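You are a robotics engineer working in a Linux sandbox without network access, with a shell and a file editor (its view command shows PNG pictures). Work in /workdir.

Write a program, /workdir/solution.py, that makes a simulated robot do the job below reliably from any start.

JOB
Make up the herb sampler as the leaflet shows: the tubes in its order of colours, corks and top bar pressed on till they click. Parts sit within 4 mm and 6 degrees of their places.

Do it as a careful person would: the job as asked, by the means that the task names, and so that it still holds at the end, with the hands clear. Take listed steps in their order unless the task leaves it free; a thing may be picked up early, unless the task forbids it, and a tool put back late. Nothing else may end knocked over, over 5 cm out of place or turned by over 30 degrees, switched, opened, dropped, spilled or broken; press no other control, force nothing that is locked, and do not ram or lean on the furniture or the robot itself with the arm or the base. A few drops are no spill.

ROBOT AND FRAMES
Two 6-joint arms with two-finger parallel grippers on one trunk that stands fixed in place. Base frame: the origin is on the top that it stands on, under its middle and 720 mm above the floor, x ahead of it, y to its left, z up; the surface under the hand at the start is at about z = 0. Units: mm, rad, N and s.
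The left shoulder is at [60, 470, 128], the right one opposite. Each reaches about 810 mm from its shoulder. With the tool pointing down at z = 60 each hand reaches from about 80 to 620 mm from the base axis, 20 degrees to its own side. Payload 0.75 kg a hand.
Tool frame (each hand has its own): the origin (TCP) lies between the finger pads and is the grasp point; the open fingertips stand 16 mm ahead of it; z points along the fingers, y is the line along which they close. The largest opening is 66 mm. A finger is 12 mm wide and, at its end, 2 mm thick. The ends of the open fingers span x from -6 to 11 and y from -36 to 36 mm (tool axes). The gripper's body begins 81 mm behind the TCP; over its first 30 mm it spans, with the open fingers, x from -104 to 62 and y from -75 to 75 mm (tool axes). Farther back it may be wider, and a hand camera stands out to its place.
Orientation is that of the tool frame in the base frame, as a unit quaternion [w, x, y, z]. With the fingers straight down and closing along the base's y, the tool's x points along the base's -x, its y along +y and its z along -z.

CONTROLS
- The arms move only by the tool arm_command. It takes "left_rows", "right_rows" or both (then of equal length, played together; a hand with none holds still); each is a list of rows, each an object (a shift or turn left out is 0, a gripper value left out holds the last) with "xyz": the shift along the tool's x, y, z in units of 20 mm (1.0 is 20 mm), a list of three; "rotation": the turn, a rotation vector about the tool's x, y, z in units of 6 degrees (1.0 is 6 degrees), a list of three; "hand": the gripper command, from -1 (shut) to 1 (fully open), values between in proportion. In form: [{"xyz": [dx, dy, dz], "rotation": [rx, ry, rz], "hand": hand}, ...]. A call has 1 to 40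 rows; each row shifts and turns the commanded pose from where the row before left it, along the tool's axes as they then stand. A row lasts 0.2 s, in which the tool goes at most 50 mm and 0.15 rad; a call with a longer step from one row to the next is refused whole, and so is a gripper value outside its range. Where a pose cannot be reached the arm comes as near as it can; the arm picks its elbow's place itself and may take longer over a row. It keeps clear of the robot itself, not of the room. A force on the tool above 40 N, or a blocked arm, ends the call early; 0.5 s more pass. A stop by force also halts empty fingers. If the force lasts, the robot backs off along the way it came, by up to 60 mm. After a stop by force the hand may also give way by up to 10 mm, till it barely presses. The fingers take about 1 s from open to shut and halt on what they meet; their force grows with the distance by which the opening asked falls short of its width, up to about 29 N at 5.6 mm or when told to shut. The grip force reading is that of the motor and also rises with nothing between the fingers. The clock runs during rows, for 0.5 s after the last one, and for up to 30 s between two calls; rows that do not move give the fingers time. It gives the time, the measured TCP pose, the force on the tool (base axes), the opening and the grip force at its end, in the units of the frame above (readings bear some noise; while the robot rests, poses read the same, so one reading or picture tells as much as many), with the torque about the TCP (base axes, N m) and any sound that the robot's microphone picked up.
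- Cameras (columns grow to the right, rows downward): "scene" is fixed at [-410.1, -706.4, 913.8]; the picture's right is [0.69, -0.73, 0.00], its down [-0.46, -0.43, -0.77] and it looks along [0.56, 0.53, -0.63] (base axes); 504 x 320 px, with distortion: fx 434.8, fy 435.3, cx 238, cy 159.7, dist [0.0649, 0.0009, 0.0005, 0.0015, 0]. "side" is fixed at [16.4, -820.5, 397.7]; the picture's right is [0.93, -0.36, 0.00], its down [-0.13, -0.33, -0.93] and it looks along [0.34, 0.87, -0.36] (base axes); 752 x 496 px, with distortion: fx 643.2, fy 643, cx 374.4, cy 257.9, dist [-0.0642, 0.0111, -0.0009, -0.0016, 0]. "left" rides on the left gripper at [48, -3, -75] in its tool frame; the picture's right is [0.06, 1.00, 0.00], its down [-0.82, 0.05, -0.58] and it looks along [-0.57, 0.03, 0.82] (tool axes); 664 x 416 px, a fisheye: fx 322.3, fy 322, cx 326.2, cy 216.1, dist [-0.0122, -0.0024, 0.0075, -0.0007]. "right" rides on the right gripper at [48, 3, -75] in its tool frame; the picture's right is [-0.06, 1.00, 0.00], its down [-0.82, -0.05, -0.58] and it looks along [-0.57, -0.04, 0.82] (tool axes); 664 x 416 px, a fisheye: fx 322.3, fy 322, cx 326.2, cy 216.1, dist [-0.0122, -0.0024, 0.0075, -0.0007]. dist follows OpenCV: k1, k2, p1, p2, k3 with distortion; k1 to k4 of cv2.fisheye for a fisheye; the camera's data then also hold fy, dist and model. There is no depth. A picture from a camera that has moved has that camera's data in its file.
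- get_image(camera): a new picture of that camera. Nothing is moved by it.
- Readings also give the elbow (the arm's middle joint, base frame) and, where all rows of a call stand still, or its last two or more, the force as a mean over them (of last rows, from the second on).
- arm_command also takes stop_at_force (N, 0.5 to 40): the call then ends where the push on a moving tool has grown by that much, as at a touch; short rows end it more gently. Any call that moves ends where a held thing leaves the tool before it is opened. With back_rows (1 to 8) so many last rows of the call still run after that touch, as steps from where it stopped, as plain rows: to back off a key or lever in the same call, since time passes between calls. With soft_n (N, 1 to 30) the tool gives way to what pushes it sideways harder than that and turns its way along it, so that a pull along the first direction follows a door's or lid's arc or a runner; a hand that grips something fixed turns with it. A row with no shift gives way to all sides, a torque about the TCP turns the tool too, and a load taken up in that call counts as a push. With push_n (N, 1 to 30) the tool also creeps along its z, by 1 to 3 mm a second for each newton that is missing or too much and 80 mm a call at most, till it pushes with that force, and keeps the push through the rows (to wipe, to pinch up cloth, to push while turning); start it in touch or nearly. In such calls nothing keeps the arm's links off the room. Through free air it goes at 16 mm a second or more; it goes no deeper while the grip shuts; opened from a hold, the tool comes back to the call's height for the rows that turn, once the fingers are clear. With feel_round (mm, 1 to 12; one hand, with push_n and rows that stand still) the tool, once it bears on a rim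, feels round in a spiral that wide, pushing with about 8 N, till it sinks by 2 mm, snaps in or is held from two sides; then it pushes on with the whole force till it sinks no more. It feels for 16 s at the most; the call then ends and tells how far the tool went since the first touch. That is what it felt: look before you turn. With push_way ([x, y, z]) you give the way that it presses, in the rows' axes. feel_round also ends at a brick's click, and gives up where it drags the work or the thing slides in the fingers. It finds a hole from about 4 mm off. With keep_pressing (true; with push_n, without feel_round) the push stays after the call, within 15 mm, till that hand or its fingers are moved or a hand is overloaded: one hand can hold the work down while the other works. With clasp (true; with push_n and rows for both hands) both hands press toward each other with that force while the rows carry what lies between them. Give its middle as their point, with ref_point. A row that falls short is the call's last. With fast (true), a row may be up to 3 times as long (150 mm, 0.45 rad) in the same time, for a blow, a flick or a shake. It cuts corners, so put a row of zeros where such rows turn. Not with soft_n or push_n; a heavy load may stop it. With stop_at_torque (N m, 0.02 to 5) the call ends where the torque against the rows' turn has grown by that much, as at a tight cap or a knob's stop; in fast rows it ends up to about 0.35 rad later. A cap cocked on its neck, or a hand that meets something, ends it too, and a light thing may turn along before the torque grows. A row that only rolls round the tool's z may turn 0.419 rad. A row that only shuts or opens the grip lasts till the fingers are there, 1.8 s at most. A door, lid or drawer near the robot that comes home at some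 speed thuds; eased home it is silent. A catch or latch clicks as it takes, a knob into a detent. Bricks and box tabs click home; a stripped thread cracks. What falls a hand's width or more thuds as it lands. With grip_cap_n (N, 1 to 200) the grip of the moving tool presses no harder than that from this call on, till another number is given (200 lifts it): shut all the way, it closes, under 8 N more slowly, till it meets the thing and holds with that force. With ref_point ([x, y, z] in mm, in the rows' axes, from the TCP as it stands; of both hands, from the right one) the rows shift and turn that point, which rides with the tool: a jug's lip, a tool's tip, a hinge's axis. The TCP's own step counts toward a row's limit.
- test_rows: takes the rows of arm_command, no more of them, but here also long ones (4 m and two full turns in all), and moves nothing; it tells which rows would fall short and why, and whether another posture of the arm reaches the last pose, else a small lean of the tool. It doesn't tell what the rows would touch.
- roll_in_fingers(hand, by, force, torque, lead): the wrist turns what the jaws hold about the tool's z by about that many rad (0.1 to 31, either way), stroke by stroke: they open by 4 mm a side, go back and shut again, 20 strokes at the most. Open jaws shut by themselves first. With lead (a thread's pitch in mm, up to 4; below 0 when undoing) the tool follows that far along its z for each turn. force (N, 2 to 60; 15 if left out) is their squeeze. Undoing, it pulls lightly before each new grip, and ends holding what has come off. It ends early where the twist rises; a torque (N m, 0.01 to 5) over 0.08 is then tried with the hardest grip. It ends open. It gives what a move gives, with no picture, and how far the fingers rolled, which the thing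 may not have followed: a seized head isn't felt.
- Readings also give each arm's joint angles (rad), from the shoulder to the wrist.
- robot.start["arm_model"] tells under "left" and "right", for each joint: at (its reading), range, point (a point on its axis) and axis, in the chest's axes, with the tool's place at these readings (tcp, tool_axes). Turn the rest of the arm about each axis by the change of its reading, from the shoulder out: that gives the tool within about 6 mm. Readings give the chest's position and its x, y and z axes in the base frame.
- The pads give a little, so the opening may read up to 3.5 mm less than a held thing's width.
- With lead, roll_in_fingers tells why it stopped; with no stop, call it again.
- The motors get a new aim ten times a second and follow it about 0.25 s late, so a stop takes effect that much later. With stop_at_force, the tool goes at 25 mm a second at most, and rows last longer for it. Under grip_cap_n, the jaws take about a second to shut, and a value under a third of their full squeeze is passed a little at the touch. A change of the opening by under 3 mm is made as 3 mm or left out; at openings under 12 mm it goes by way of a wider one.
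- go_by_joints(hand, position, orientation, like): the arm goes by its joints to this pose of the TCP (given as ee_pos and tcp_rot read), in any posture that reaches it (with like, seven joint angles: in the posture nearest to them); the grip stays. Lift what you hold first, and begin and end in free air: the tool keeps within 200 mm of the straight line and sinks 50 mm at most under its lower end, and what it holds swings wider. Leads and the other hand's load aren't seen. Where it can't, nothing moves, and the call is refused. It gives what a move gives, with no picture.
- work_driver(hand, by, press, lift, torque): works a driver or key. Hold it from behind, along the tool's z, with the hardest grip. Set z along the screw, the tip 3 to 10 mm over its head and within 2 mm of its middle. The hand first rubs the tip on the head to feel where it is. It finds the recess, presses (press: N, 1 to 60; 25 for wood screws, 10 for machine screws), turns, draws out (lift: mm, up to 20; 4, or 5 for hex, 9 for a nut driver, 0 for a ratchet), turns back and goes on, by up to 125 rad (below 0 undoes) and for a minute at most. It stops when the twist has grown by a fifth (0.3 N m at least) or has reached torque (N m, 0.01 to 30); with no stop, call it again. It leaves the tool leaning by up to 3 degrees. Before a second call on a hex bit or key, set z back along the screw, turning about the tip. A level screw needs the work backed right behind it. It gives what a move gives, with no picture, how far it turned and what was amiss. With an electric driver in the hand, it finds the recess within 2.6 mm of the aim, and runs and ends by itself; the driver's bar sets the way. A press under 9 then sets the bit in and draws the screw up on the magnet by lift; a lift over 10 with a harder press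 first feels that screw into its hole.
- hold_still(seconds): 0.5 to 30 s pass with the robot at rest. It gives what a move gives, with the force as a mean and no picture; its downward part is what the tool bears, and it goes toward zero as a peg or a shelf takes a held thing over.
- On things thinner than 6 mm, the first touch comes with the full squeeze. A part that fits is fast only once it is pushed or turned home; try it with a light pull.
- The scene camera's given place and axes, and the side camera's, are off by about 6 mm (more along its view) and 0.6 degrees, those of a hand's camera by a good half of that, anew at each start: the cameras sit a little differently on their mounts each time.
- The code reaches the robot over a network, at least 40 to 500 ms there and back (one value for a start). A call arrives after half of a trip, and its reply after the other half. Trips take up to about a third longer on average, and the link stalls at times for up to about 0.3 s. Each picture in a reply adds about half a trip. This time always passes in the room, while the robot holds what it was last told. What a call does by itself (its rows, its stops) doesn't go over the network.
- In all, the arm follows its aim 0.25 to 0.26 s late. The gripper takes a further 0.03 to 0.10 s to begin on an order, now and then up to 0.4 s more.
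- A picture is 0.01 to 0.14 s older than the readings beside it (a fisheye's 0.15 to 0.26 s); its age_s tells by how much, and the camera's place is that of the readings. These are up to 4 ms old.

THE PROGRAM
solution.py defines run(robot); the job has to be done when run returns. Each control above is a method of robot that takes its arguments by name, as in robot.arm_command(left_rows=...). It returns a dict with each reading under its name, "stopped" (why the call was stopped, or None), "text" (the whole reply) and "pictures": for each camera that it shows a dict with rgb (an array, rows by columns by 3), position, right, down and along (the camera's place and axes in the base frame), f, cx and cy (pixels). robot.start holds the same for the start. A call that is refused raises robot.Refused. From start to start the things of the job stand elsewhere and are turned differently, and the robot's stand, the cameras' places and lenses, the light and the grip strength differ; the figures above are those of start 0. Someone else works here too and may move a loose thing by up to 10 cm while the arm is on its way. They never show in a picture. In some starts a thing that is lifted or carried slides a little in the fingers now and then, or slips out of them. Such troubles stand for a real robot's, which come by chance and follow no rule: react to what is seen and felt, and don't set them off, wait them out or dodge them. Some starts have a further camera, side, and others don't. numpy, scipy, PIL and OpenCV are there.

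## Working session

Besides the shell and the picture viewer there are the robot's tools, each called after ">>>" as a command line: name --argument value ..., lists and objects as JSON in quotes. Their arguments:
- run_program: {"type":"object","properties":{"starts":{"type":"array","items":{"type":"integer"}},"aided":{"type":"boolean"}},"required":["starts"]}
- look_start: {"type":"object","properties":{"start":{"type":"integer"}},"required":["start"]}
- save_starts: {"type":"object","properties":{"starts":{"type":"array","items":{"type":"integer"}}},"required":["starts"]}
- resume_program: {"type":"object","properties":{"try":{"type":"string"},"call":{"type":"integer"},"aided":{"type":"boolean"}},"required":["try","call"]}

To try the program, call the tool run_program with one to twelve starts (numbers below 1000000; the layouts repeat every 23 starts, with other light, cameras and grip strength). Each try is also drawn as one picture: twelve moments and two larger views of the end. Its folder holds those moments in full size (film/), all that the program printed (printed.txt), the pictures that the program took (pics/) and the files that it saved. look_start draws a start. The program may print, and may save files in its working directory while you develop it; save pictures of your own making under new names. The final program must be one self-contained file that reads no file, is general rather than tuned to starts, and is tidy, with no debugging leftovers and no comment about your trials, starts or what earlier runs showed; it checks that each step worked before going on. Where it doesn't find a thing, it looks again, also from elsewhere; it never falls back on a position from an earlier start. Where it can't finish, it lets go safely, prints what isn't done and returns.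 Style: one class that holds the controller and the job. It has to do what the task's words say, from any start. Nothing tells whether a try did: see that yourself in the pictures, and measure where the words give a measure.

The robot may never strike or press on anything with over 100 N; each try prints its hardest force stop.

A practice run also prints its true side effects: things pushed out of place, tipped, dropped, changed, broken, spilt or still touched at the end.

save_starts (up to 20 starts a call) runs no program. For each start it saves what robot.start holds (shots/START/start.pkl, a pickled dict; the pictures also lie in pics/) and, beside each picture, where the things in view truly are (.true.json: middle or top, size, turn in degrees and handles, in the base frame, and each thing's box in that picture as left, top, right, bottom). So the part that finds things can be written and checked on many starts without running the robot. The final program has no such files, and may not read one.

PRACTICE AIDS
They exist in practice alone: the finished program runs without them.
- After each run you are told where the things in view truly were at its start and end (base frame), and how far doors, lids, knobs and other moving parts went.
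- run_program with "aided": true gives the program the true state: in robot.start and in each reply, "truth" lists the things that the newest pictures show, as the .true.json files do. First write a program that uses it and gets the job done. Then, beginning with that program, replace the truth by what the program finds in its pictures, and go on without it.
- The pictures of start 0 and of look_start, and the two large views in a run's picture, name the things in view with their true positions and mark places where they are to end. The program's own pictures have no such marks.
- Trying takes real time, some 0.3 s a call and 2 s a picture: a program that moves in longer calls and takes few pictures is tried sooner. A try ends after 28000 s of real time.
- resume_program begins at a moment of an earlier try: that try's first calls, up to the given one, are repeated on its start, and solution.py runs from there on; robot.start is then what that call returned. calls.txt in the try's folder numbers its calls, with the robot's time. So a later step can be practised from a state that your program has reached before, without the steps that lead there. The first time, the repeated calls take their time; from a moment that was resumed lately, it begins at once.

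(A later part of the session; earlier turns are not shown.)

```bash
cd /workdir/dev; cat src/f_find.py src/g_plan.py
```

```text
    # ------------------------------------------------------------ finding the loose parts

    def search(self, view, shape, guess, prior, tries, rods=(), enough=0.85):
        """The best of several fits that start at random within the prior."""
        best = fit(view, shape, guess, prior, (5, 3, 2), rods)
        for step in self.random.multivariate_normal(np.zeros(6), prior, tries):
            if best.share > enough:
                break
            other = fit(view, shape, guess, prior, (9, 6, 4, 3, 2), rods, nudge(guess, 0.7 * step))
            best = other if other.hits > best.hits else best
        return best

    def off_the_stand(self, view):
        """1 where the picture shows neither the fingers nor the stand and what it holds."""
        free = view.clear.copy()
        for pose, half, rounding in self.stand_solids():
            corners = np.mgrid[-1:2:2, -1:2:2, -1:2:2].reshape(3, -1).T * (half + (rounding + 2, rounding + 2, 1))
            for piece in np.linspace(-0.8, 0.8, 5):
                points = corners * (0.2, 1, 1) + (piece * corners[-1, 0], 0, 0)
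                pixels = np.clip(pixels_of(view, apply(pose, points)), -2000, 2000).astype(np.int32)
                cv2.fillConvexPoly(free, cv2.convexHull(pixels), 0)
        return free

    def stand_solids(self):
        stand = self.stand()
        solids = [(stand @ level_pose(0, 0, STAND_TOP / 2), np.r_[STAND_HALF, STAND_TOP / 2], 0.0)]
        solids += [(stand @ level_pose(x, 0, PEG_TOP / 2), PEG_TOP / 2 * UP, POST_RADIUS) for x in (-POST_X, POST_X)]
        return solids + [solid_of(*part) for part in self.fitted()]

    def sleeve_colour(self, view, feet, axis=UP, across=(-8, 0, 8), heights=(49, 64, 79)):
        """The colours on the near side of the sleeves of tubes with their feet at these points."""
        side = unit(np.cross(axis, view.pose[:3, 3] - feet))
        near = np.cross(side, axis)
        spots = [feet + z * axis + y * side + np.sqrt(max(0, SLEEVE_RADIUS ** 2 - y * y)) * near
                 for z in heights for y in across]
        return np.array([sample(view.colour * view.free[..., None], pixels_of(view, spot)) for spot in spots])

    def tube_colour(self, view, pose):
        colours = self.sleeve_colour(view, pose[None, :3, 3], pose[:3, 2])[:, 0]
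        return np.median(colours[colours.any(1)], axis=0) if colours.any() else np.zeros(2)

    def find_tubes(self, view):
        """The upright tubes that this picture shows outside the stand."""
        view.free = self.off_the_stand(view)
        feet = top_view(view, TRAY_FLOOR, *TABLE, 3)[0]
        inside = self.sleeve_colour(view, feet)
        hue = unit(inside.mean(0))
        around = self.sleeve_colour(view, feet, across=(-18, 18), heights=(64,))
        herb = sample(view.colour, pixels_of(view, feet + HERB_TOP * UP))
        score = np.sort((inside * hue).sum(-1), 0)[2:7].mean(0)
        score = np.minimum(score, 0.6 * score + (herb * hue).sum(-1)) - np.maximum((around * hue).sum(-1), 0).mean(0)
        tubes = []
        for index in peaks(cv2.GaussianBlur(score, (0, 0), 0.8), 7, 0.1, 16):
            found = self.search(view, tube_outline, make_pose(feet[index]),
                                spread(5, 5, 4, 0.01, 0.01, 0.001), 8, self.rods())
            colour = self.tube_colour(view, found.pose)
            if found.share > 0.74 and found.hits > 30 and np.linalg.norm(colour) > 0.18:
                tubes.append(SimpleNamespace(kind=TUBE, colour=colour, **vars(found)))
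        return tubes

    def cork_colour(self, view):
        """+1 where the picture shows the colour of cork, -1 where it does not, 0 where hidden."""
        pale = (abs(view.hue - 40) < 12) & (view.saturation > 0.2) & (view.saturation < 0.6) & (view.light > 0.5)
        glaring = view.glare & (abs(view.hue - 50) < 20) & (view.saturation > 0.06)
        return (2 * (pale | glaring).astype(np.float32) - 1) * self.off_the_stand(view)

    def fit_cork(self, view, spot, doubt):
        """Tries every way in which a cork can rest near `spot`, and returns the best fit."""
        fits = []
        for tilt in CORK_TILTS:
            lying = 1 < tilt < 2
            for toward in np.radians(np.arange(0, 360, 20) if lying else np.zeros(5)):
                guess = resting(CORK, spot, TRAY_FLOOR / 2, tilt, toward)
                prior = play(guess, make_pose(middle_of(CORK, guess)), doubt, doubt, 4, 0.03, 0.03, 0.3 if lying else 0.001)
                start = shifted(guess, self.random.normal(size=3) * (0 if lying else 2))
                fits.append(fit(view, cork_outline, guess, prior, (7, 5, 3, 2), self.rods(), start))
        return max(fits, key=merit)

    def find_corks(self, view):
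        """The corks that this picture shows outside the stand."""
        points, pixels = top_view(view, 15, *TABLE, 2)
        radius = np.hypot(*np.mgrid[-12:13, -12:13]) * 2
        disc, rim = radius < 9.5, abs(radius - 22) < 2
        score = cv2.filter2D(sample(self.cork_colour(view), pixels), -1, disc / disc.sum() - rim / rim.sum())
        corks = []
        score *= np.linalg.norm(points - view.pose[:3, 3], axis=2) < 420
        score *= distance_to(points + 25 * UP, [*self.fixtures.values()]) > 10
        for index in peaks(cv2.GaussianBlur(score, (0, 0), 1.5), 11, 1.1, 10):
            found = self.fit_cork(view, points[index], 3)
            if found.share > 0.76 and found.hits > 30:
                corks.append(SimpleNamespace(kind=CORK, **vars(found)))
        return corks

    def find_bars(self, view):
        """The top bar, if this picture shows it on the table."""
        points, pixels = top_view(view, BAR_HEIGHT, *TABLE, 3)
        (length, width), rim = BAR_HALF, 18
        patches = [(0, 0, length + 24, width + rim, -0.8), (0, 0, length + 3, width + 7, 0), (0, 0, length, width - 3, 1)]
        score, index, yaw = best_placing(sample(self.teak(view) * self.off_the_stand(view), pixels), patches,
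                                         np.radians(np.arange(0, 180, 2)), 3)
        found = self.search(view, bar_outline, level_pose(*points[index][:2], 0, yaw),
                            spread(8, 8, 1, 0.004, 0.004, 0.04), 15, self.rods())
        return [SimpleNamespace(kind=BAR, **vars(found))] if score > 0.7 and found.share > 0.75 and found.hits > 50 else []

    def plate_side(self, view):
        """+1 or -1 for the side, along the stand's y, that bears the label plate; 0 if that is unclear."""
        side = np.sign(apply(inverse(self.stand()), view.pose[:3, 3])[1])
        face = apply(self.stand(), [(x, side * STAND_HALF[1], z) for x in range(-90, 91, 6) for z in (17, 21, 25)])
        pixels, outward = pixels_of(view, face), side * self.stand()[:3, 1]
        seen = (sample(view.clear, pixels) > 0.9) & (unit(view.pose[:3, 3] - face) @ outward > 0.25)
        teak = np.mean(sample(self.teak(view), pixels[seen])) if seen.sum() > 40 else 0
        return -side * np.sign(teak) * (abs(teak) > 0.4)

    def read_leaflet(self, view, tubes):
        """The tubes in the order of the leaflet's finished picture, from its left; None if unseen."""
        maps, spots, free = [], [], self.off_the_stand(view)
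        for tube in tubes:
            off = np.degrees(wrapped(np.radians(view.hue) - heading(tube.colour)))
            shows = np.clip(view.saturation, 0, 0.6) * np.exp(-(off / 16) ** 4) * free
            shows = cv2.GaussianBlur(shows.astype(np.float32), (0, 0), 2.0)
            maps.append(cv2.dilate(shows, np.ones((3, 3))))
            spots += [index[::-1] for index in peaks(cv2.GaussianBlur(shows, (0, 0), 2.5), 11, 0.12, 25)]
        best, order = 0.24, None
        for ends in product(*(on_level(view, np.reshape(spots, (-1, 2)), z) for z in LEAFLET_ROW[:, 2])):
            if 70 < np.linalg.norm(ends[0] - ends[1]) < 105 and unit(ends[0] - ends[1])[1] > 0.7:
                row = pixels_of(view, np.linspace(*ends, 6))
                table = np.transpose([sample(shows, row) for shows in maps])
                match = linear_sum_assignment(np.log(table + 0.01), maximize=True)
                score = (table[match].min() + table[match].mean()) / 2
                if table[match].min() > 0.12 and score > best:
                    best, order, found = score, [tubes[k] for k in match[1]], np.array(ends)
        if order:
            axes = turn((heading(found[0] - found[1]) - heading(LEAFLET_ROW[0] - LEAFLET_ROW[1])) * UP)
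            sheet = make_pose((found - LEAFLET_ROW @ axes.T).mean(0), axes @ turn((0, -LEAFLET_SLOPE, 0)))
            half = np.array([LEAFLET_LENGTH / 2, LEAFLET_WIDTH / 2, 30])
            self.fixtures["leaflet"] = sheet @ make_pose(half * (1, 0, -1)), half, 0.0
        return order

    def note_block(self, tubes):
        """The tubes stand in a block, along its length."""
        feet = np.array([tube.pose[:2, 3] for tube in tubes])
        yaw = heading(np.linalg.svd(feet - feet.mean(0))[2][0])
        self.fixtures["block"] = level_pose(*feet.mean(0), BLOCK_HALF[2], yaw), BLOCK_HALF, 0.0

    def note(self, view, kind):
        """Adds the parts of this kind that the picture shows to those known."""
        finder = self.find_tubes if kind is TUBE else self.find_corks if kind is CORK else self.find_bars
        for part in sorted(finder(view), key=lambda part: part.share):
            same = [known for known in self.loose(kind) if kind is BAR
                    or np.linalg.norm(middle_of(kind, known.pose) - middle_of(kind, part.pose)) < 22
                    or kind is TUBE and hue_gap(known.colour, part.colour) < 0.14]
            self.forget(*same)
            self.parts.append(part)

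    def loose(self, kind):
        return [part for part in self.parts if part.kind is kind]

    def forget(self, *parts):
        self.parts = [known for known in self.parts if all(known is not part for part in parts)]

    def locate(self, view, part):
        """Measures a part anew from close by; False if it is not there."""
        kind, middle = part.kind, middle_of(part.kind, part.pose)
        slide = 2.5 if lean_of(view.tool) > 0.5 else 5
        tip, yaw = (0.012, 0.001) if self.long_way(part) is None else (0.012, 0.04) if kind is BAR else (0.04, slide / 35)
        prior = play(part.pose, make_pose(middle), slide, slide, 0.8 * slide, tip, tip, yaw)
        found = self.search(view, kind.outline, part.pose, prior, 30, self.rods())
        if kind is CORK and found.share < 0.85 and slide > 3:
            found = max(found, self.fit_cork(view, middle, slide), key=merit)
        if found.share < 0.7 or found.hits < 25:
            return False
        part.pose = found.pose
        return True

    def measure(self, view, place):
        """The pose of the part that the picture shows in a place of the stand, or None."""
        kind, seat, view.free = place.kind, self.stand() @ place.seat, view.clear
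        for scale in (1, 3):
            prior = spread(*scale * np.array([1.5, 1.5, 3, 0.03, 0.03 if kind is CORK else 0.015, 0.005]))
            found = self.search(view, kind.outline, seat, prior, 15, enough=0.75)
            if found.share > (0.55 if scale == 1 else 0.75) and found.hits > 20:
                if kind is not TUBE or self.belongs(self.tube_colour(view, found.pose)) is place:
                    return found.pose
        return None

    def belongs(self, colour):
        """The place for a tube of this colour; None for a colour that is too faint."""
        places = [place for place in self.places if place.kind is TUBE and np.linalg.norm(colour) > 0.18]
        return min(places, key=lambda place: hue_gap(colour, place.colour), default=None)

    def check_load(self, view, arm):
        """Measures how a part sits in the arm's fingers; False if it is not seen there.

        The other hand's camera is only trusted with what the holding hand's own sees badly.
        """
        part, tool, best = arm.load, self.pose(arm), None
        guess, pads = tool @ part.held, tool @ make_pose(PAD)
        side, yaw = (0.6, 0.015) if view.arm is arm else (0.15, 0.0005)
        for slide, swing, enough in ((1.5, 0.03, 0.68), (6, 0.035, 0.6), (6, 0.15, 1)):
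            prior = play(guess, pads, slide, side, 1.3 * slide, 0.015, swing, yaw)
            found = self.search(view, part.kind.outline, guess, prior, int(4 * slide), enough=0.75)
            best = found if best is None or found.hits > 1.25 * best.hits else best
            if best.share > enough:
                break
        if best.share > 0.55:
            part.held = inverse(tool) @ best.pose
        return best.share > 0.55
    # ------------------------------------------------------------ planning

    def other(self, arm):
        return self.right if arm is self.left else self.left

    def solids(self, without=None):
        """All that stands on the table."""
        solids = [(level_pose(*POLE[0], 0), 900 * UP, POLE[1]), *self.fixtures.values(), *self.stand_solids()]
        return solids + [solid_of(part.kind, part.pose) for part in self.parts if part is not without]

    def route(self, arm, start, goal, balls, solids, thorough=False):
        """The corners of the shortest of some ways over and in front of things that keeps clear; or None."""
        ends, front = np.array([start[:3, 3], goal[:3, 3]]), self.stand()[:3, 1]
        tight = room([start, goal], balls, solids) - 1.5

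        def clear(corners, margin):
            poses = np.array([pose for leg in zip(corners, corners[1:]) for pose in trace(arm, *leg, 9, False)])
            need = np.minimum(margin, (tight + 0.1 * np.linalg.norm(poses[:, None, :3, 3] - ends, axis=2)).min(1))
            return (room(poses, balls, solids) > need).all() and follow(arm, poses, wrist=0.25)

        def ways_out(pose, margin, chance):
            home = unit((arm.points[1] - pose[:3, 3]) * (1, 1, 0))
            ways = [[pose] + [shifted(pose, up * UP)] * (up > 0) + [shifted(pose, up * UP + out)] * int(out.any())
                    for up, out in product((0, 40, 90, 140), (0 * front, 70 * front, 130 * front, 90 * home + 30 * UP))]
            for way in self.random.choice(len(ways), chance):
                step = self.random.normal((0, 0, 60, 0, 0, 0), (70, 70, 50, 0.3, 0.3, 0.6))
                ways.append(ways[way][:2] + [nudge(ways[way][:2][-1], step)])
            return [way for way in ways if len(way) == 1 or clear(way, margin)]

        def length(pair):
            way = pair[0] + pair[1][::-1]
            return sum(np.linalg.norm(gap(*leg)[:3]) + 25 for leg in zip(way, way[1:]))

        if clear([start, goal], 15):
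            return [goal]
        for margin, chance in ((15, 0), (10, 0), (6, 0), (6, 150))[:4 if thorough else 3]:
            for out, into in sorted(product(ways_out(start, margin, chance), ways_out(goal, margin, chance)), key=length)[:600]:
                if clear([out[-1], into[-1]], margin):
                    return out[1:] + into[::-1]
        return None

    def travel(self, arm, goal, opening=None):
        """Goes to a pose without touching anything, with the hand or with what it holds."""
        balls, load = hand_balls(max(self.opening(arm), opening or 0)), arm.load
        if load:
            balls = np.vstack([balls, np.c_[apply(load.held, load.kind.balls[:, :3]), load.kind.balls[:, 3]]])
        beside, its_load = self.pose(self.other(arm)), self.other(arm).load
        solids = self.solids() + [(beside @ make_pose((-20, 0, -115)), np.array([85, 76, 130]), 0.0)]
        solids += [solid_of(its_load.kind, beside @ its_load.held)] if its_load else []
        here, aside = self.pose(arm), shifted(lookout(arm, PARKING), 20 * UP)
        for thorough, stops in product((False, True), ([goal], [aside, goal])):
            if room(stops, balls, solids).min() > 1 and follow(arm, [goal], wrist=0.25):
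                legs = [self.route(arm, *leg, balls, solids, thorough) for leg in zip([here, aside], stops)]
                if all(legs):
                    return self.move(arm, *chain(*legs), opening=opening)
        raise NoWay(f"the {arm.name} arm finds no free way to {goal[:3, 3].round()}")

    def choose(self, arm, tools, opening, solids, rise, steepest):
        """Cost and index of the best tool pose that can be reached, left along the tool and risen from.

        After setbacks, chance has a say, so that the same thing is not tried again and again.
        """
        chains = [[tool, backed(tool, 25), backed(tool, 50), shifted(tool, rise * UP)] for tool in tools]
        fair = [k for k, tool in enumerate(tools) if abs(lean_of(tool)) < steepest and abs(twist(arm, tool)) < 1.9
                and max(stretch(arm, pose) for pose in chains[k]) < WRIST_REACH - 6]
        options = []
        for k, space in zip(fair, room([chains[k] for k in fair], hand_balls(opening), solids).min(1) if fair else ()):
            cost = ((lean_of(tools[k]) - 0.2) / 0.25) ** 2 + (twist(arm, tools[k]) / 0.8) ** 2
            cost += 60 * abs(tools[k][2, 1]) + max(0, 12 - space) ** 2 / 6 + max(0, stretch(arm, chains[k][-1]) - 550) / 20
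            options += [(cost + self.random.uniform(0, 2 * self.setbacks), k)] if space > 2 else []
        for cost, k in sorted(options):
            if follow(arm, chains[k], wrist=0.35):
                return cost, k
        return None

    def grip(self, part, facing, lean, roll=0.0):
        """The tool pose that takes hold of a part, and how the part then sits in the tool."""
        point, axes = apply(part.pose, part.kind.grip * UP), tool_axes(facing, lean)
        point -= (point - middle_of(part.kind, part.pose)) @ axes[:, 1] * axes[:, 1]
        tips = hand_balls(0)[:2]
        floor = TRAY_FLOOR if part.kind is CORK and tilt_of(part.pose) < 2.6 else 2.0
        point[2] = max(point[2], floor - ((tips[:, :3] - PAD) @ axes[2] - tips[:, 3]).min() + 14 * abs(roll))
        held = inverse(make_pose(point - axes @ PAD, axes)) @ part.pose
        if part.kind is not BAR:
            held = held @ level_pose(0, 0, 0, heading(held[1, :3]) - np.pi / 2)
        axes = tool_axes(facing, lean, roll)
        return make_pose(point - axes @ PAD, axes), held

    def long_way(self, part):
        """The heading across which a part has to be gripped; None if any will do."""
        axis = part.pose[:3, 0 if part.kind is BAR else 2]
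        return heading(axis) if abs(axis[2]) < 0.8 else None

    def plan(self, part, targets, rise, steepest, without):
        """The best arm and grip with which to take a part to one of the target poses, or None."""
        plans, solids, kind, along = [], self.solids(without), part.kind, self.long_way(part)
        for arm, lean in product((self.left, self.right), LEANS):
            ahead = heading(part.pose[:3, 3] - arm.points[1])
            ways_round = (0, 180, 90, 270) if kind is CORK else (0, 180)
            groups = [ahead + np.radians(np.arange(-90, 91, 15))] if along is None else along + np.radians(ways_round)[:, None]
            for facings in groups:
                ways = list(product(facings, [lean], [0.0] if along is None else ROLLS))
                tools, helds = zip(*(self.grip(part, *way) for way in ways))
                end = self.choose(arm, [target @ inverse(helds[0]) for target in targets],
                                  kind.width + LET_GO, solids, rise, steepest)
                start = end and self.choose(arm, tools, kind.width + TAKE, solids, LIFT, STEEPEST)
                if start:
                    way = ways[start[1]]
                    plans.append(SimpleNamespace(cost=start[0] + end[0], arm=arm, way=way, stops=(
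                        backed(tools[start[1]], 50), shifted(targets[end[1]] @ inverse(helds[0]), rise * UP))))
        for plan in sorted(plans, key=lambda plan: plan.cost)[:4]:
            if all(self.route(plan.arm, lookout(plan.arm, PARKING), stop, hand_balls(kind.width), solids) for stop in plan.stops):
                return plan
        return None

    def free_spots(self, without=None):
        """Places on the table in front of the stand with room around them, those between the arms first."""
        grid = np.mgrid[170:291:15, -330:331:30, 10:11].reshape(3, -1).T.astype(float)
        grid = grid[distance_to(grid, self.solids(without)) > 48]
        spots = []
        for spot in sorted(grid, key=lambda spot: np.linalg.norm(spot - (220, -20, 0)) + 300 * (spot[0] > 250)):
            spots += [spot] if all(np.linalg.norm(spot - taken) > 55 for taken in spots) else []
        return spots

    def plan_stopover(self, cork, targets):
        """A plan to set a cork down so that it can go on from there, and the poses to set it in.

        It is stood up where the hand for its place can get it; failing that, it is first laid the handy way round.
        """
        def plan_from(pose, *ends):
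            return self.plan(SimpleNamespace(kind=CORK, pose=pose), *ends, without=cork)

        spots, onward = self.free_spots(cork), []
        for spot in spots:
            standing = spins(resting(CORK, spot, 0))
            if len(onward) < 4 and plan_from(standing[0], targets, CORK.rise, CORK.steepest):
                onward.append(standing)
                plan = self.plan(cork, standing, LIFT, STEEPEST, cork)
                if plan:
                    return plan, standing
        for spot in spots[:8]:
            options = []
            for toward in np.radians(np.arange(0, 360, 45)):
                lying = spins(resting(CORK, spot, 0, CORK_TILTS[2], toward))
                plan = self.plan(cork, lying, LIFT, STEEPEST, cork)
                then = plan and next(filter(None, (plan_from(lying[0], each, LIFT, STEEPEST) for each in onward)), None)
                options += [(plan.cost + then.cost, plan, lying)] if then else []
            if options:
                return min(options, key=lambda option: option[0])[1:]
        return None, None
```

```bash
cd /workdir/dev; cat src/h_job.py src/z_end.py
```

```text
    # ------------------------------------------------------------ looking round

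    def park(self, arm):
        if arm.side * self.pose(arm)[1, 3] < 300 or self.pose(arm)[2, 3] < 190:
            self.travel(arm, lookout(arm, PARKING))

    def views(self, arm, poses):
        """A picture from each of these poses that the hand can get to."""
        for pose in poses:
            self.park(self.other(arm))
            try:
                self.travel(arm, pose, None if arm.load else FULL_OPENING)
            except NoWay:
                continue
            yield self.look(arm)

    def gazes(self, arm, point=None):
        """Poses that look at the stand, or at one point of it, from many sides."""
        return [gaze(arm, apply(self.stand(), (arm.side * x, 0, STAND_TOP) if point is None else point), *how)
                for x, *how in GAZES]

    def survey_stand(self):
        """Looks from here and there until the stand is found."""
        for arm in sorted((self.left, self.right), key=lambda arm: bool(arm.load)):
            places = [lookout(arm, place) for place in STAND_VIEWS]
            for view in self.views(arm, places + (self.gazes(arm) if self.places else [])):
                if self.find_stand(view):
                    self.stand_lost, self.stand_sure = False, True
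                    return
        raise Trouble("the stand is not to be seen")

    def calibrate(self, arm):
        """Looks at the stand from several sides until one set of the arm's errors explains the pictures."""
        prior, views = (self.state.copy(), self.doubt.copy()), []
        for view in self.views(arm, self.gazes(arm)):
            views.append(view)
            for first in range(len(views)) if len(views) > 3 else ():
                if self.calibrate_mount(views) and self.find_stand(views[first]):
                    fits = [self.track_stand(each, 10) for each in views[first + 1:] + views[:first]]
                    if sum(bool(found) and found.share > 0.75 for found in fits) >= 3:
                        self.plate += sum(self.plate_side(each) for each in views)
                        return
                self.state, self.doubt = (part.copy() for part in prior)
        self.stand_lost = True
        raise Trouble(f"the {arm.name} camera does not make out the stand")

    def survey(self, kind, enough):
        """Looks for parts of a kind, first where one was lost, until there are enough."""
        first = self.right if kind is CORK else self.left
        lookouts = [(arm, lookout(arm, place)) for arm, place in product((first, self.other(first)), TABLE_VIEWS)]
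        if self.lost is not None:
            lookouts.sort(key=lambda pair: np.linalg.norm(apply(pair[1], CAMERA + 320 * CLEAR_SIGHT)[:2] - self.lost[:2]))
        for arm, pose in lookouts:
            for view in self.views(arm, [] if enough() else [pose]):
                self.note(view, kind)
        self.lost = None

    def survey_plate(self):
        """Learns which side of the stand is its front."""
        for arm in (self.left, self.right):
            for view in self.views(arm, (pose for pose in self.gazes(arm) if abs(self.plate) < 3)):
                self.plate += self.plate_side(view) if self.track_stand(view) else 0
        if not self.plate:
            raise Trouble("the stand's label plate is not to be seen")

    def survey_leaflet(self):
        """Finds the tubes, reads their order, and lists the places to fill in the order of the steps."""
        self.survey(TUBE, lambda: len(self.loose(TUBE)) >= 6)
        tubes = sorted(self.loose(TUBE), key=lambda tube: -tube.share)[:6]
        if len(tubes) < 6:
            raise Trouble(f"only {len(tubes)} tubes are to be seen")
        self.note_block(tubes)
        for view in chain(*(self.views(arm, [lookout(arm, place) for place in LEAFLET_VIEWS]) for arm in (self.left, self.right))):
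            self.note(view, BAR)
            order = self.read_leaflet(view, tubes)
            if order:
                break
        else:
            raise Trouble("the leaflet cannot be read")
        holes = HOLES if self.plate < 0 else HOLES[::-1]
        row = [make_place(TUBE, f"tube {k + 1}", holes[k], HOLE_FLOOR, order[k].colour) for k in range(6)]
        self.places = [place for step in (row[:3], row[3:]) for place in sorted(step, key=lambda place: place.seat[0, 3])]
        self.places += [make_place(CORK, f"cork {list(holes).index(x) + 1}", x, CORK_SEAT) for x in HOLES[[2, 1, 0, 3, 4, 5]]]
        self.places.append(make_place(BAR, "top bar", 0, POST_TOP))

    def all_found(self, kind):
        return len(self.loose(kind)) >= sum(place.kind is kind and not place.filled for place in self.places)

    def observe(self, arm):
        """Measures the stand and the held part in one picture."""
        view, before = self.look(arm), self.stand()
        if not (self.track_stand(view) or self.find_stand(view) or self.stand_sure):
            self.stand_lost = True
            raise Trouble("the stand is not where it was")
        if np.linalg.norm(gap(self.stand(), before) * [1, 1, 1, 150, 150, 150]) > 12:
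            raise Trouble("the stand has moved")
        if arm.load:
            self.check_load(view, arm)
        return view

    def inspect(self, place):
        """Looks at a place from up to four sides; the pose of its part there, or None if it is empty."""
        point, misses = middle_of(place.kind, place.seat), 0
        arms = sorted((self.left, self.right), key=lambda arm: np.linalg.norm(self.pose(arm)[:3, 3] - apply(self.stand(), point)))
        for view in chain([self.look(arms[0])], *(self.views(arm, self.gazes(arm, point)) for arm in arms)):
            tracked, pose = self.track_stand(view), self.measure(view, place)
            misses += bool(tracked)
            if pose is not None or misses == 4:
                return pose
        self.stand_lost = True
        raise Trouble(f"the place of {place.name} is not to be seen")

    # ------------------------------------------------------------ handling

    def confirm(self, view, part):
        """Measures a part from close by; False if it is gone, or so changed that a new plan is needed."""
        before, axis = part.pose, 0 if part.kind is BAR else 2
        if not self.locate(view, part):
            self.forget(part)
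            self.note(view, part.kind)
            self.lost, self.setbacks = before[:3, 3], self.setbacks + 1
            return False
        return (np.linalg.norm(middle_of(part.kind, part.pose) - middle_of(part.kind, before)) < 10
                and np.linalg.norm((part.pose - before)[:3, axis]) < 0.2)

    def take(self, part, plan):
        """Picks a part up; False if a close look shows that the plan no longer suits."""
        arm, kind, (facing, lean, roll) = plan.arm, part.kind, plan.way
        middle, along, self.recent = middle_of(kind, part.pose), self.long_way(part), part
        ahead = heading(middle - arm.points[1])
        # A hand that leans far sees badly, so it first looks from above.
        above = [gaze(arm, middle, arm.side * np.degrees(way), 10, distance) for distance, way
                 in product((160, 220), (facing, ahead + wrapped(facing - ahead) / 2, ahead)) if lean > 0.5]
        view = next(self.views(arm, above), None)
        if view and not self.confirm(view, part):
            return False
        self.park(self.other(arm))
        self.travel(arm, backed(self.grip(part, *plan.way)[0], 50), kind.width + TAKE)
        if view:
            self.locate(self.look(arm), part)
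        elif not self.confirm(self.look(arm), part):
            return False
        tool, held = self.grip(part, facing + (0 if along is None else wrapped(self.long_way(part) - along)), lean, roll)
        self.move(arm, backed(tool, 30), tool, speed=14)
        self.settle(arm, PAD, tool, 1.5)
        part.held = shifted(held, apply(inverse(self.pose(arm)), tool[:3, 3]) * (1, 0, 1))
        self.set_opening(arm, 0)
        part.width = self.opening(arm)
        if not -5.5 < part.width - kind.width < 3.5:
            self.set_opening(arm, kind.width + TAKE)
            self.move(arm, backed(tool, 50), speed=14, free=False)
            raise Trouble(f"the fingers missed the {kind.name}")
        self.forget(part)
        arm.load = part
        self.move(arm, shifted(tool, LIFT * UP), speed=10, free=False)
        return True

    def carry(self, arm, targets, rise, steepest):
        """Brings the held part to `rise` over the best of the target poses, and tells which that is."""
        tools, opening = [target @ inverse(arm.load.held) for target in targets], arm.load.kind.width + LET_GO
        self.park(self.other(arm))
        left = list(range(len(tools)))
        for _ in range(6):
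            choice = self.choose(arm, [tools[k] for k in left], opening, self.solids(), rise, steepest)
            if choice is None:
                break
            index = left.pop(choice[1])
            try:
                self.travel(arm, shifted(tools[index], rise * UP))
                return index
            except NoWay:
                continue
        raise NoWay(f"the {arm.load.kind.name} cannot be brought to its place")

    def release(self, arm):
        self.move(arm, self.pose(arm), free=False)
        self.set_opening(arm, self.opening(arm) + LET_GO)
        arm.load = None

    def withdraw(self, arm):
        self.move(arm, backed(self.pose(arm), 50), speed=12, free=False)

    def set_down(self, arm, poses):
        """Sets the held part on the table, in one of these poses."""
        part = arm.load
        pose = poses[self.carry(arm, poses, LIFT, STEEPEST)]
        self.check_load(self.look(arm), arm)
        self.move(arm, shifted(pose, 7 * UP) @ inverse(part.held), speed=12)
        self.lower(arm, 24)
        self.release(arm)
        part.pose = pose
        self.parts.append(part)
        self.withdraw(arm)

    def put_aside(self, arm):
        """Gets rid of the held part: a cork goes to a free spot, the others go back where they were."""
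        part, self.setbacks = arm.load, self.setbacks + 1
        poses = spins(part.pose, part.kind.turns)
        if part.kind is CORK:
            rests = [(0, 0), *product(CORK_TILTS[2:3], np.radians(np.arange(0, 360, 45)))]
            poses = [pose for spot in self.free_spots()[:6] for rest in rests for pose in spins(resting(CORK, spot, 0, *rest))]
        self.set_down(arm, poses)

    def candidates(self, place):
        """The loose parts that would do for a place, the handiest first."""
        parts = [part for part in self.loose(place.kind) if place.kind is not TUBE or self.belongs(part.colour) is place]
        return sorted(parts, key=lambda part: (part is not self.recent, tilt_of(part.pose) > 0.5, -part.pose[1, 3]))

    def fetch(self, place, targets):
        """Takes up a part for a place, or gets one a step nearer to that."""
        kind = place.kind
        self.survey(kind, lambda: self.candidates(place) and (self.lost is None or self.all_found(kind)))
        for part in self.candidates(place):
            plan, stopover = self.plan(part, targets, kind.rise, kind.steepest, part), None
            if plan is None and kind is CORK:
                plan, stopover = self.plan_stopover(part, targets)
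            if plan is None:
                continue
            # Once it is held, the top bar hides the stand from the hand that places it.
            for view in self.views(plan.arm, plan.stops[1:] if kind is BAR else ()):
                self.track_stand(view)
            if self.take(part, plan) and stopover:
                self.set_down(plan.arm, stopover)
            return
        self.forget(*self.candidates(place))
        raise Trouble(f"no {kind.name} is to be had")

    def bring(self, place):
        """Brings a part over its place; returns the arm, and the part's pose to be in the stand's frame."""
        kind, seats = place.kind, spins(place.seat, place.kind.turns)
        for _ in range(14):
            targets = [self.stand() @ seat for seat in seats]
            arm = self.left if self.left.load else self.right
            if not arm.load:
                self.fetch(place, targets)
                continue
            try:
                return arm, seats[self.carry(arm, targets, kind.rise, kind.steepest)]
            except NoWay:
                self.put_aside(arm)
        raise Trouble(f"no {kind.name} can be brought to its place")

    def over(self, arm, seat, height):
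        """The tool pose that holds the load so high over its seat in the stand."""
        return self.stand() @ shifted(seat, height * UP) @ inverse(arm.load.held)

    def height_over(self, arm, seat):
        return (self.pose(arm) @ arm.load.held)[2, 3] - seat[2, 3]

    def watch(self, arm):
        """The other hand measures the held top bar and the stand from the side."""
        watcher = self.other(arm)
        for x, y, z, facing, lean in BAR_VIEWS:
            axes = tool_axes(self.state[26] - np.pi / 2 + watcher.side * np.radians(facing), np.radians(lean))
            goal = make_pose(apply(self.stand(), (watcher.side * x, y, z)), axes)
            try:
                if np.linalg.norm(gap(goal, self.pose(watcher))) > 8:
                    self.travel(watcher, goal, FULL_OPENING)
            except NoWay:
                continue
            if self.check_load(self.observe(watcher), arm):
                return

    def line_up(self, arm, seat, height):
        """Measures stand and load close together, and holds the load so high over its seat."""
        if arm.load.kind is BAR:
            self.check_load(self.look(arm), arm)
            self.move(arm, self.over(arm, seat, height), speed=8)
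            self.watch(arm)
        else:
            self.observe(arm)
            self.move(arm, self.over(arm, seat, height), speed=8)
            self.observe(arm)

    def enter(self, arm, mouth):
        """Lets the held part sink in at a mouth, with a twist wherever it sticks; True if it went in."""
        kind, foot, goal = arm.load.kind, arm.load.held[:3, 3], -5
        self.settle(arm, foot, self.over(arm, mouth, 4), 0.6)
        for _ in range(6):
            self.ease(arm, foot, self.over(arm, mouth, goal))
            if self.height_over(arm, mouth) > max(goal + 2, -8):
                self.wring(arm, foot, kind.wring)
            height = self.height_over(arm, mouth)
            if height < -8:
                return True
            goal = height - 2 if height > -2.5 else max(height - 6, -11.5)
        return kind is CORK and height < -4.5

    def insert(self, arm, seat):
        """Puts the held part into its place, as far as it goes without force."""
        kind = arm.load.kind
        for offset in ((0, 0), (0, 0), (1.5, 0), (-1.5, 0), (0, 1.5), (0, -1.5)):
            self.line_up(arm, seat, kind.depth + 8)
            mouth = shifted(seat, (*offset, kind.depth))
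            if self.enter(arm, mouth):
                if kind is TUBE:
                    self.move(arm, self.over(arm, seat, -5), speed=5, free=False)
                if self.height_over(arm, seat) < 8:
                    return
            self.move(arm, self.over(arm, mouth, 14), speed=8, free=False)
        if kind is CORK:
            self.put_aside(arm)
        raise Trouble(f"the {kind.name} does not go in")

    def thumb(self, place, proud):
        """Presses with shut fingertips on a part that stands so proud of its seat, until it clicks."""
        spot = apply(place.seat, (2 * place.kind.half[2] + proud) * UP)
        top, options = apply(self.stand(), spot), []
        for arm in (self.left, self.right):
            ahead = heading(top - arm.points[1])
            tools = [make_pose(top + 14 * UP - axes @ TIP, axes) for axes in
                     (tool_axes(ahead + twisted, lean) for twisted, lean in product((0, -0.4, 0.4), LEANS[5:10]))]
            choice = self.choose(arm, tools, 0, self.solids(), 10, 0.62)
            if choice:
                options.append((choice[0] + np.linalg.norm(self.pose(arm)[:3, 3] - top) / 80, arm, tools[choice[1]]))
        if not options:
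            raise NoWay(f"no hand can press on {place.name}")
        _, arm, tool = min(options, key=lambda option: option[0])
        self.park(self.other(arm))
        self.travel(arm, tool, 0)
        self.observe(arm)
        tool, floor = shifted(tool, apply(self.stand(), spot) - top), top[2] - proud - 4
        self.settle(arm, TIP, shifted(tool, -6 * UP), 1.2)
        self.ease(arm, TIP, shifted(tool, -15 * UP))
        self.press(arm, TIP, floor)
        if not self.clicked and apply(self.pose(arm), TIP)[2] < floor:
            place.filled, self.lost = False, top
        self.move(arm, backed(tool, 10), speed=8, free=False)

    # ------------------------------------------------------------ the job

    def put(self, place):
        """Gets a part into a place and checks it. After a mishap this carries on from where things stand."""
        kind = place.kind
        if not place.filled and self.lost is not None and np.linalg.norm((self.lost - apply(self.stand(), place.seat[:3, 3]))[:2]) < 25:
            place.filled = self.inspect(place) is not None
        if not place.filled:
            arm, seat = self.bring(place)
            self.insert(arm, seat)
            self.release(arm)
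            place.filled = True
            self.withdraw(arm)
        pose, seat = self.inspect(place), self.stand() @ place.seat
        if pose is None:
            place.filled, self.lost = False, seat[:3, 3]
            raise Trouble(f"{place.name} is not in its place")
        if tilt_of(pose) > 0.25 or np.linalg.norm(apply(pose - seat, kind.balls[:, :3]), axis=1).max() > 8.5:
            place.filled, self.recent = False, SimpleNamespace(kind=kind, pose=pose, colour=place.colour)
            self.parts.append(self.recent)
            raise Trouble(f"{place.name} sits askew")
        if kind is not TUBE and not self.clicked:
            self.thumb(place, max(0, (pose - seat)[2, 3] - 1))
            if not self.clicked:
                raise Trouble(f"{place.name} does not click")
        place.done, self.lost = True, None

    def recover(self):
        """Takes the arms in hand, as after a stop, and looks for the stand if that is needed."""
        self.anchor(self.left)
        self.anchor(self.right)
        if self.stand_lost:
            self.survey_stand()

    def persist(self, step, *arguments):
        """Does a step, and tries again when it goes wrong."""
        self.clicked, self.stand_sure, self.setbacks = False, False, 0
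        for attempt in range(8):
            try:
                if attempt:
                    self.recover()
                return step(*arguments)
            except Trouble as trouble:
                last, self.setbacks = trouble, self.setbacks + 1
        raise last

    def clear_away(self):
        """Sets down what the hands still hold and takes them out of the way."""
        for arm in (self.left, self.right):
            if arm.load:
                self.put_aside(arm)
            self.park(arm)

    def run(self):
        try:
            self.persist(self.recover)
            self.persist(self.calibrate, self.left)
            self.persist(self.calibrate, self.right)
            self.persist(self.survey_plate)
            self.persist(self.survey_leaflet)
            for kind in (BAR, CORK):
                self.persist(self.survey, kind, lambda: self.all_found(kind))
            for place in self.places:
                self.persist(self.put, place)
        except Trouble as trouble:
            missing = ", ".join(place.name for place in self.places if not place.done) or "the whole sampler"
            print(f"Stopped, because {trouble}. Not done: {missing}.")
        try:
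            self.persist(self.clear_away)
        except Trouble as trouble:
            print(f"The hands are not clear, because {trouble}.")

def run(robot):
    HerbSampler(robot).run()
```

```bash
cd /workdir/dev; cat debug.py none.py summ.py build.sh lg.sh
```

```text
# ================================================================ development harness
import pickle, os, sys, time, traceback, copy


def plain(reply):
    out = {k: v for k, v in reply.items() if k not in ("pictures",)}
    out["pictures"] = {c: {k: v for k, v in p.items() if k != "rgb"} for c, p in reply.get("pictures", {}).items()}
    return out


class Spy:
    """Passes calls on to the robot and keeps them for offline replay."""

    def __init__(self, robot):
        self.robot, self.start, self.Refused = robot, robot.start, robot.Refused
        self.calls, self.truth, self.now = [], {}, 0.0
        self.file = open("log.txt", "w", buffering=1)

    def say(self, *words):
        print("[%d %.0fs]" % (len(self.calls), self.now), *words, file=self.file)

    def __getattr__(self, name):
        def call(**kwargs):
            try:
                reply = getattr(self.robot, name)(**kwargs)
            except self.robot.Refused as error:
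                self.calls.append((name, kwargs, str(error)))
                self.say("REFUSED", name, error)
                raise
            self.calls.append((name, kwargs, plain(reply)))
            self.now = reply.get("time_s", self.now)
            for line in reply.get("text", "").split("\n"):
                if any(w in line.lower() for w in ("sound", "click", "thud", "heard")): self.say("SOUND", line[:200])
            if reply.get("stopped"):
                self.say("STOPPED", name, reply["stopped"])
            return reply
        return call


def flat(part):
    return part and {**vars(part), "kind": part.kind.name}


def dump(H):
    return copy.deepcopy(dict(places=[flat(p) for p in H.places], fixtures=H.fixtures, plate=H.plate, lost=H.lost, stand_lost=H.stand_lost,
                              parts=[flat(p) for p in H.parts], loads=[flat(a.load) for a in (H.left, H.right)]))


def restore(H, world):
    kinds = {k.name: k for k in (TUBE, CORK, BAR)}
    back = lambda d: d and SimpleNamespace(**{**d, "kind": kinds[d["kind"]]})
    world = copy.deepcopy(world)
    H.parts = [back(p) for p in world.pop("parts")]
    if "slots" in world:
        colours = world["colours"] or [None] * 6
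        H.places = [make_place(TUBE, "t", x, HOLE_FLOOR, c) for x, c in zip(HOLES, colours[::-1] if world["plate"] > 0 else colours)] + [make_place(CORK, "c", x, CORK_SEAT) for x in HOLES] + [make_place(BAR, "b", 0, POST_TOP)]
        for p, f in zip(H.places, world["slots"] + world["corked"] + [world["bar_on"]]): p.filled = p.done = f
        world["stand_lost"] = False
    else: H.places = [back(p) for p in world.pop("places")]
    H.left.load, H.right.load = [back(p) for p in world.pop("loads")]
    vars(H).update(world)


def short(x):
    if isinstance(x, SimpleNamespace):
        if hasattr(x, "side"): return x.name[0].upper()
        if hasattr(x, "rgb"): return "v%d" % x.number
        if hasattr(x, "seat"): return x.name
        if hasattr(x, "way"): return "plan(%s %s c%.0f)" % (x.arm.name[0].upper(), np.degrees(x.way).round().astype(int).tolist(), x.cost)
        if hasattr(x, "kind"): return "%s(%s t%.0f)" % (x.kind.name, middle_of(x.kind, x.pose).round(1).tolist(), np.degrees(tilt_of(x.pose)))
        if hasattr(x, "outline"): return x.name
        if hasattr(x, "share"): return "fit(%d %.2f)" % (x.hits, x.share)
    if isinstance(x, np.ndarray):
        if x.shape == (6,): return "%s%s" % (x[:3].round(1).tolist(), np.degrees(x[3:]).round(1).tolist())
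        return str((x[:3, 3] if x.shape == (4, 4) else x).round(1).tolist())
    if isinstance(x, (list, tuple)): return "[%d]" % len(x) if len(x) > 6 else "[" + " ".join(map(short, x)) + "]"
    if callable(x): return ""
    return "%.2f" % x if isinstance(x, float) else str(x)


def traced(name, before=False):
    def method(self, *args, **kwargs):
        text = name + " " + " ".join(map(short, args))
        if before: self.say(">", text); self.tag = name
        try:
            result = getattr(HerbSampler, name)(self, *args, **kwargs)
        except Trouble as trouble:
            if not getattr(trouble, "told", 0): self.say("TROUBLE in", text, ":", trouble)
            trouble.told = 1
            raise
        if not before: self.say("   ", name, *map(short, args), "->", short(result))
        return result
    return method


class Dev(HerbSampler):
    for _name in ("put", "take", "set_down", "put_aside", "insert", "recover", "survey_stand", "calibrate", "survey_leaflet", "inspect", "thumb"): locals()[_name] = traced(_name, True)
    for _name in ("locate", "find_stand", "plate_side", "find_tubes", "find_corks", "find_bars", "calibrate_mount", "carry"): locals()[_name] = traced(_name)

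    def track_stand(self, view, *args):
        self.place(view); a, t = self.stand(), view.tool
        result = super().track_stand(view, *args)
        self.say("    track", short(view), None if result is None else short(gap(inverse(self.stand()) @ view.tool, inverse(a) @ t)), short(result))
        return result

    def check_load(self, view, arm):
        a = arm.load.held
        result = super().check_load(view, arm)
        self.say("    load", short(view), short(view.arm), short(result), short(gap(arm.load.held, a)))
        return result

    def measure(self, view, place):
        pose = super().measure(view, place)
        self.say("    measure", short(view), place.name, None if pose is None else short(gap(pose, self.stand() @ place.seat)))
        return pose

    def press(self, arm, point, forces):
        self.pressing = point, apply(self.pose(arm), point)
        self.say("    touch", short(apply(inverse(self.stand()), self.pressing[1])), "lean %.0f" % np.degrees(lean_of(self.pose(arm))))
        try: return super().press(arm, point, forces)
        finally: self.pressing = None

    def lead(self, arm, *angles):
        super().lead(arm, *angles)
        if getattr(self, "pressing", None):
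            out = unit((self.pressing[1] - arm.points[1]) * (1, 1, 0)); axes = np.array([out, np.cross(UP, out), UP])
            self.say("      pressed", short(axes @ (apply(self.pose(arm), self.pressing[0]) - self.pressing[1])), short(axes @ self.reading[arm.name + "_force"]))

    def ease(self, arm, point, goal):
        before = self.miss(arm, point, goal)
        super().ease(arm, point, goal)
        self.say("      ease", short(before * (1, 1, 1, 138)), "->", short(self.miss(arm, point, goal) * (1, 1, 1, 138)))

    def wring(self, arm, point, angle):
        before = self.pose(arm)
        super().wring(arm, point, angle)
        self.say("      wring", short(-self.miss(arm, point, before) * (1, 1, 1, 138)))

    def set_opening(self, arm, opening):
        super().set_opening(arm, opening)
        self.say("    opening", short(opening), self.opening(arm), self.reading[arm.name + "_grasp_force"])

    def checkpoint(self, name):
        arms = [{k: getattr(a, k) for k in ("aim", "trim", "mount", "grey")} for a in (self.left, self.right)]
        pickle.dump(dict(world=dump(self), state=self.state, doubt=self.doubt, arms=arms, calls=len(self.robot.calls)), open("cp_%s.pkl" % name, "wb"))
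        self.say("CHECKPOINT", name, len(self.robot.calls))

    def resume(self, path):
        cp = pickle.load(open(path, "rb"))
        restore(self, cp["world"]); self.state, self.doubt = cp["state"], cp["doubt"]
        for arm, values in zip((self.left, self.right), cp["arms"]): vars(arm).update(values)

    def persist(self, step, *arguments):
        self.checkpoint("%03d" % len(self.robot.calls))
        return super().persist(step, *arguments)

    def __init__(self, robot):
        super().__init__(Spy(robot))
        self.say, self.shots, self.tag = self.robot.say, [], ""
        self.truth0 = robot.start.get("truth")

    def look(self, arm, *args, **kwargs):
        view = super().look(arm, *args, **kwargs)
        view.number = len(self.robot.calls)
        self.shots.append(dict(number=view.number, arm=arm.name, tag=self.tag, reading=plain(self.reading),
                               state=self.state.copy(), doubt=self.doubt.copy(), mount=arm.mount,
                               grey=arm.grey, world=dump(self)))
        return view

    def save(self):
        pickle.dump(dict(start=plain(self.robot.start), calls=self.robot.calls, views=self.shots,
                         state=self.state, doubt=self.doubt), open("log.pkl", "wb"))

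    def true(self, word):
        return [t for t in self.truth0 if word in t["name"]]


def guarded(job, work):
    try:
        work()
    except Exception:
        job.say(traceback.format_exc())
        print(traceback.format_exc().splitlines()[-1][-150:])
    finally:
        job.save()


def run(robot):
    H = Dev(robot)
    guarded(H, H.run)
    H.checkpoint("end")


def resumed(robot, folder, name):
    """A Dev at checkpoint `name` of an earlier try; resume_program must be given the same call."""
    class Old:
        start = pickle.load(open(folder + "/log.pkl", "rb"))["start"]
        def __getattr__(self, key): return getattr(robot, key)
    H = Dev(Old())
    H.resume("%s/cp_%s.pkl" % (folder, name))
    H.reading = H.robot.hold_still(seconds=0.5)
    return H

"""summ.py NNN : per run clicks, troubles, big changes"""
import sys,glob,re,numpy as np
for d in sorted(glob.glob('/workdir/runs/%s_*'%sys.argv[1]),key=lambda d:int(d.split('start')[-1])):
    L=open(d+'/log.txt').read().split('\n')
    n=lambda w:sum(w in l for l in L)
    print(d.split('/')[-1],'snaps',n('heard: snap'),'thumb',n('> thumb'),'take',n('> take'),'set_down',n('> set_down'),'insert',n('> insert'),'wring',n(' wring '),'locF',sum('locate' in l and 'False' in l for l in L),'loadF',sum(' load v' in l and 'False' in l for l in L),'trackNone',sum(' track v' in l and 'None' in l for l in L), L[-2][:14])
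    for l in L:
        big=False
        m=re.search(r' load v\d+ . \w+ \[(.*?)\]\[(.*?)\]',l)
        if m:
            a,b=[np.array(x.split(','),float) for x in m.groups()];big=abs(a).max()>3.5 or abs(b).max()>6
        if 'TROUBLE' in l or 'STOPPED' in l or 'REFUSED' in l or ('SOUND' in l and 'snap' not in l) or big and len(sys.argv)>2 or ('measure' in l and 'None' in l and len(sys.argv)>2): print('    ',l[:150])
#!/bin/bash
# build.sh [experiment.py]: sol.py = the clean program; solution.py = sol.py + debug + experiment
cd /workdir/dev; cat src/*.py > sol.py
if [ -n "$1" ]; then cat sol.py debug.py $1 > ../solution.py; else cp sol.py ../solution.py; fi
python3 -m py_compile ../solution.py
#!/bin/bash
# lg.sh run 'start pattern' [lines] : the log from the first match on, without the small stuff
awk "/$2/{p=1} p" /workdir/runs/$1/log.txt | grep -vE "${4:-track v[0-9]* .-?0\.[0-9], -?0\.[0-9], -?0\.[0-9]\]|^ |^Trace|^$}" | sed -E 's/^\[([0-9]*) [0-9]*s\] +/\1 /' | cut -c1-150 | head -${3:-60}
```

```bash
cd /workdir/dev; ./build.sh none.py
```

```text
(no output)
```

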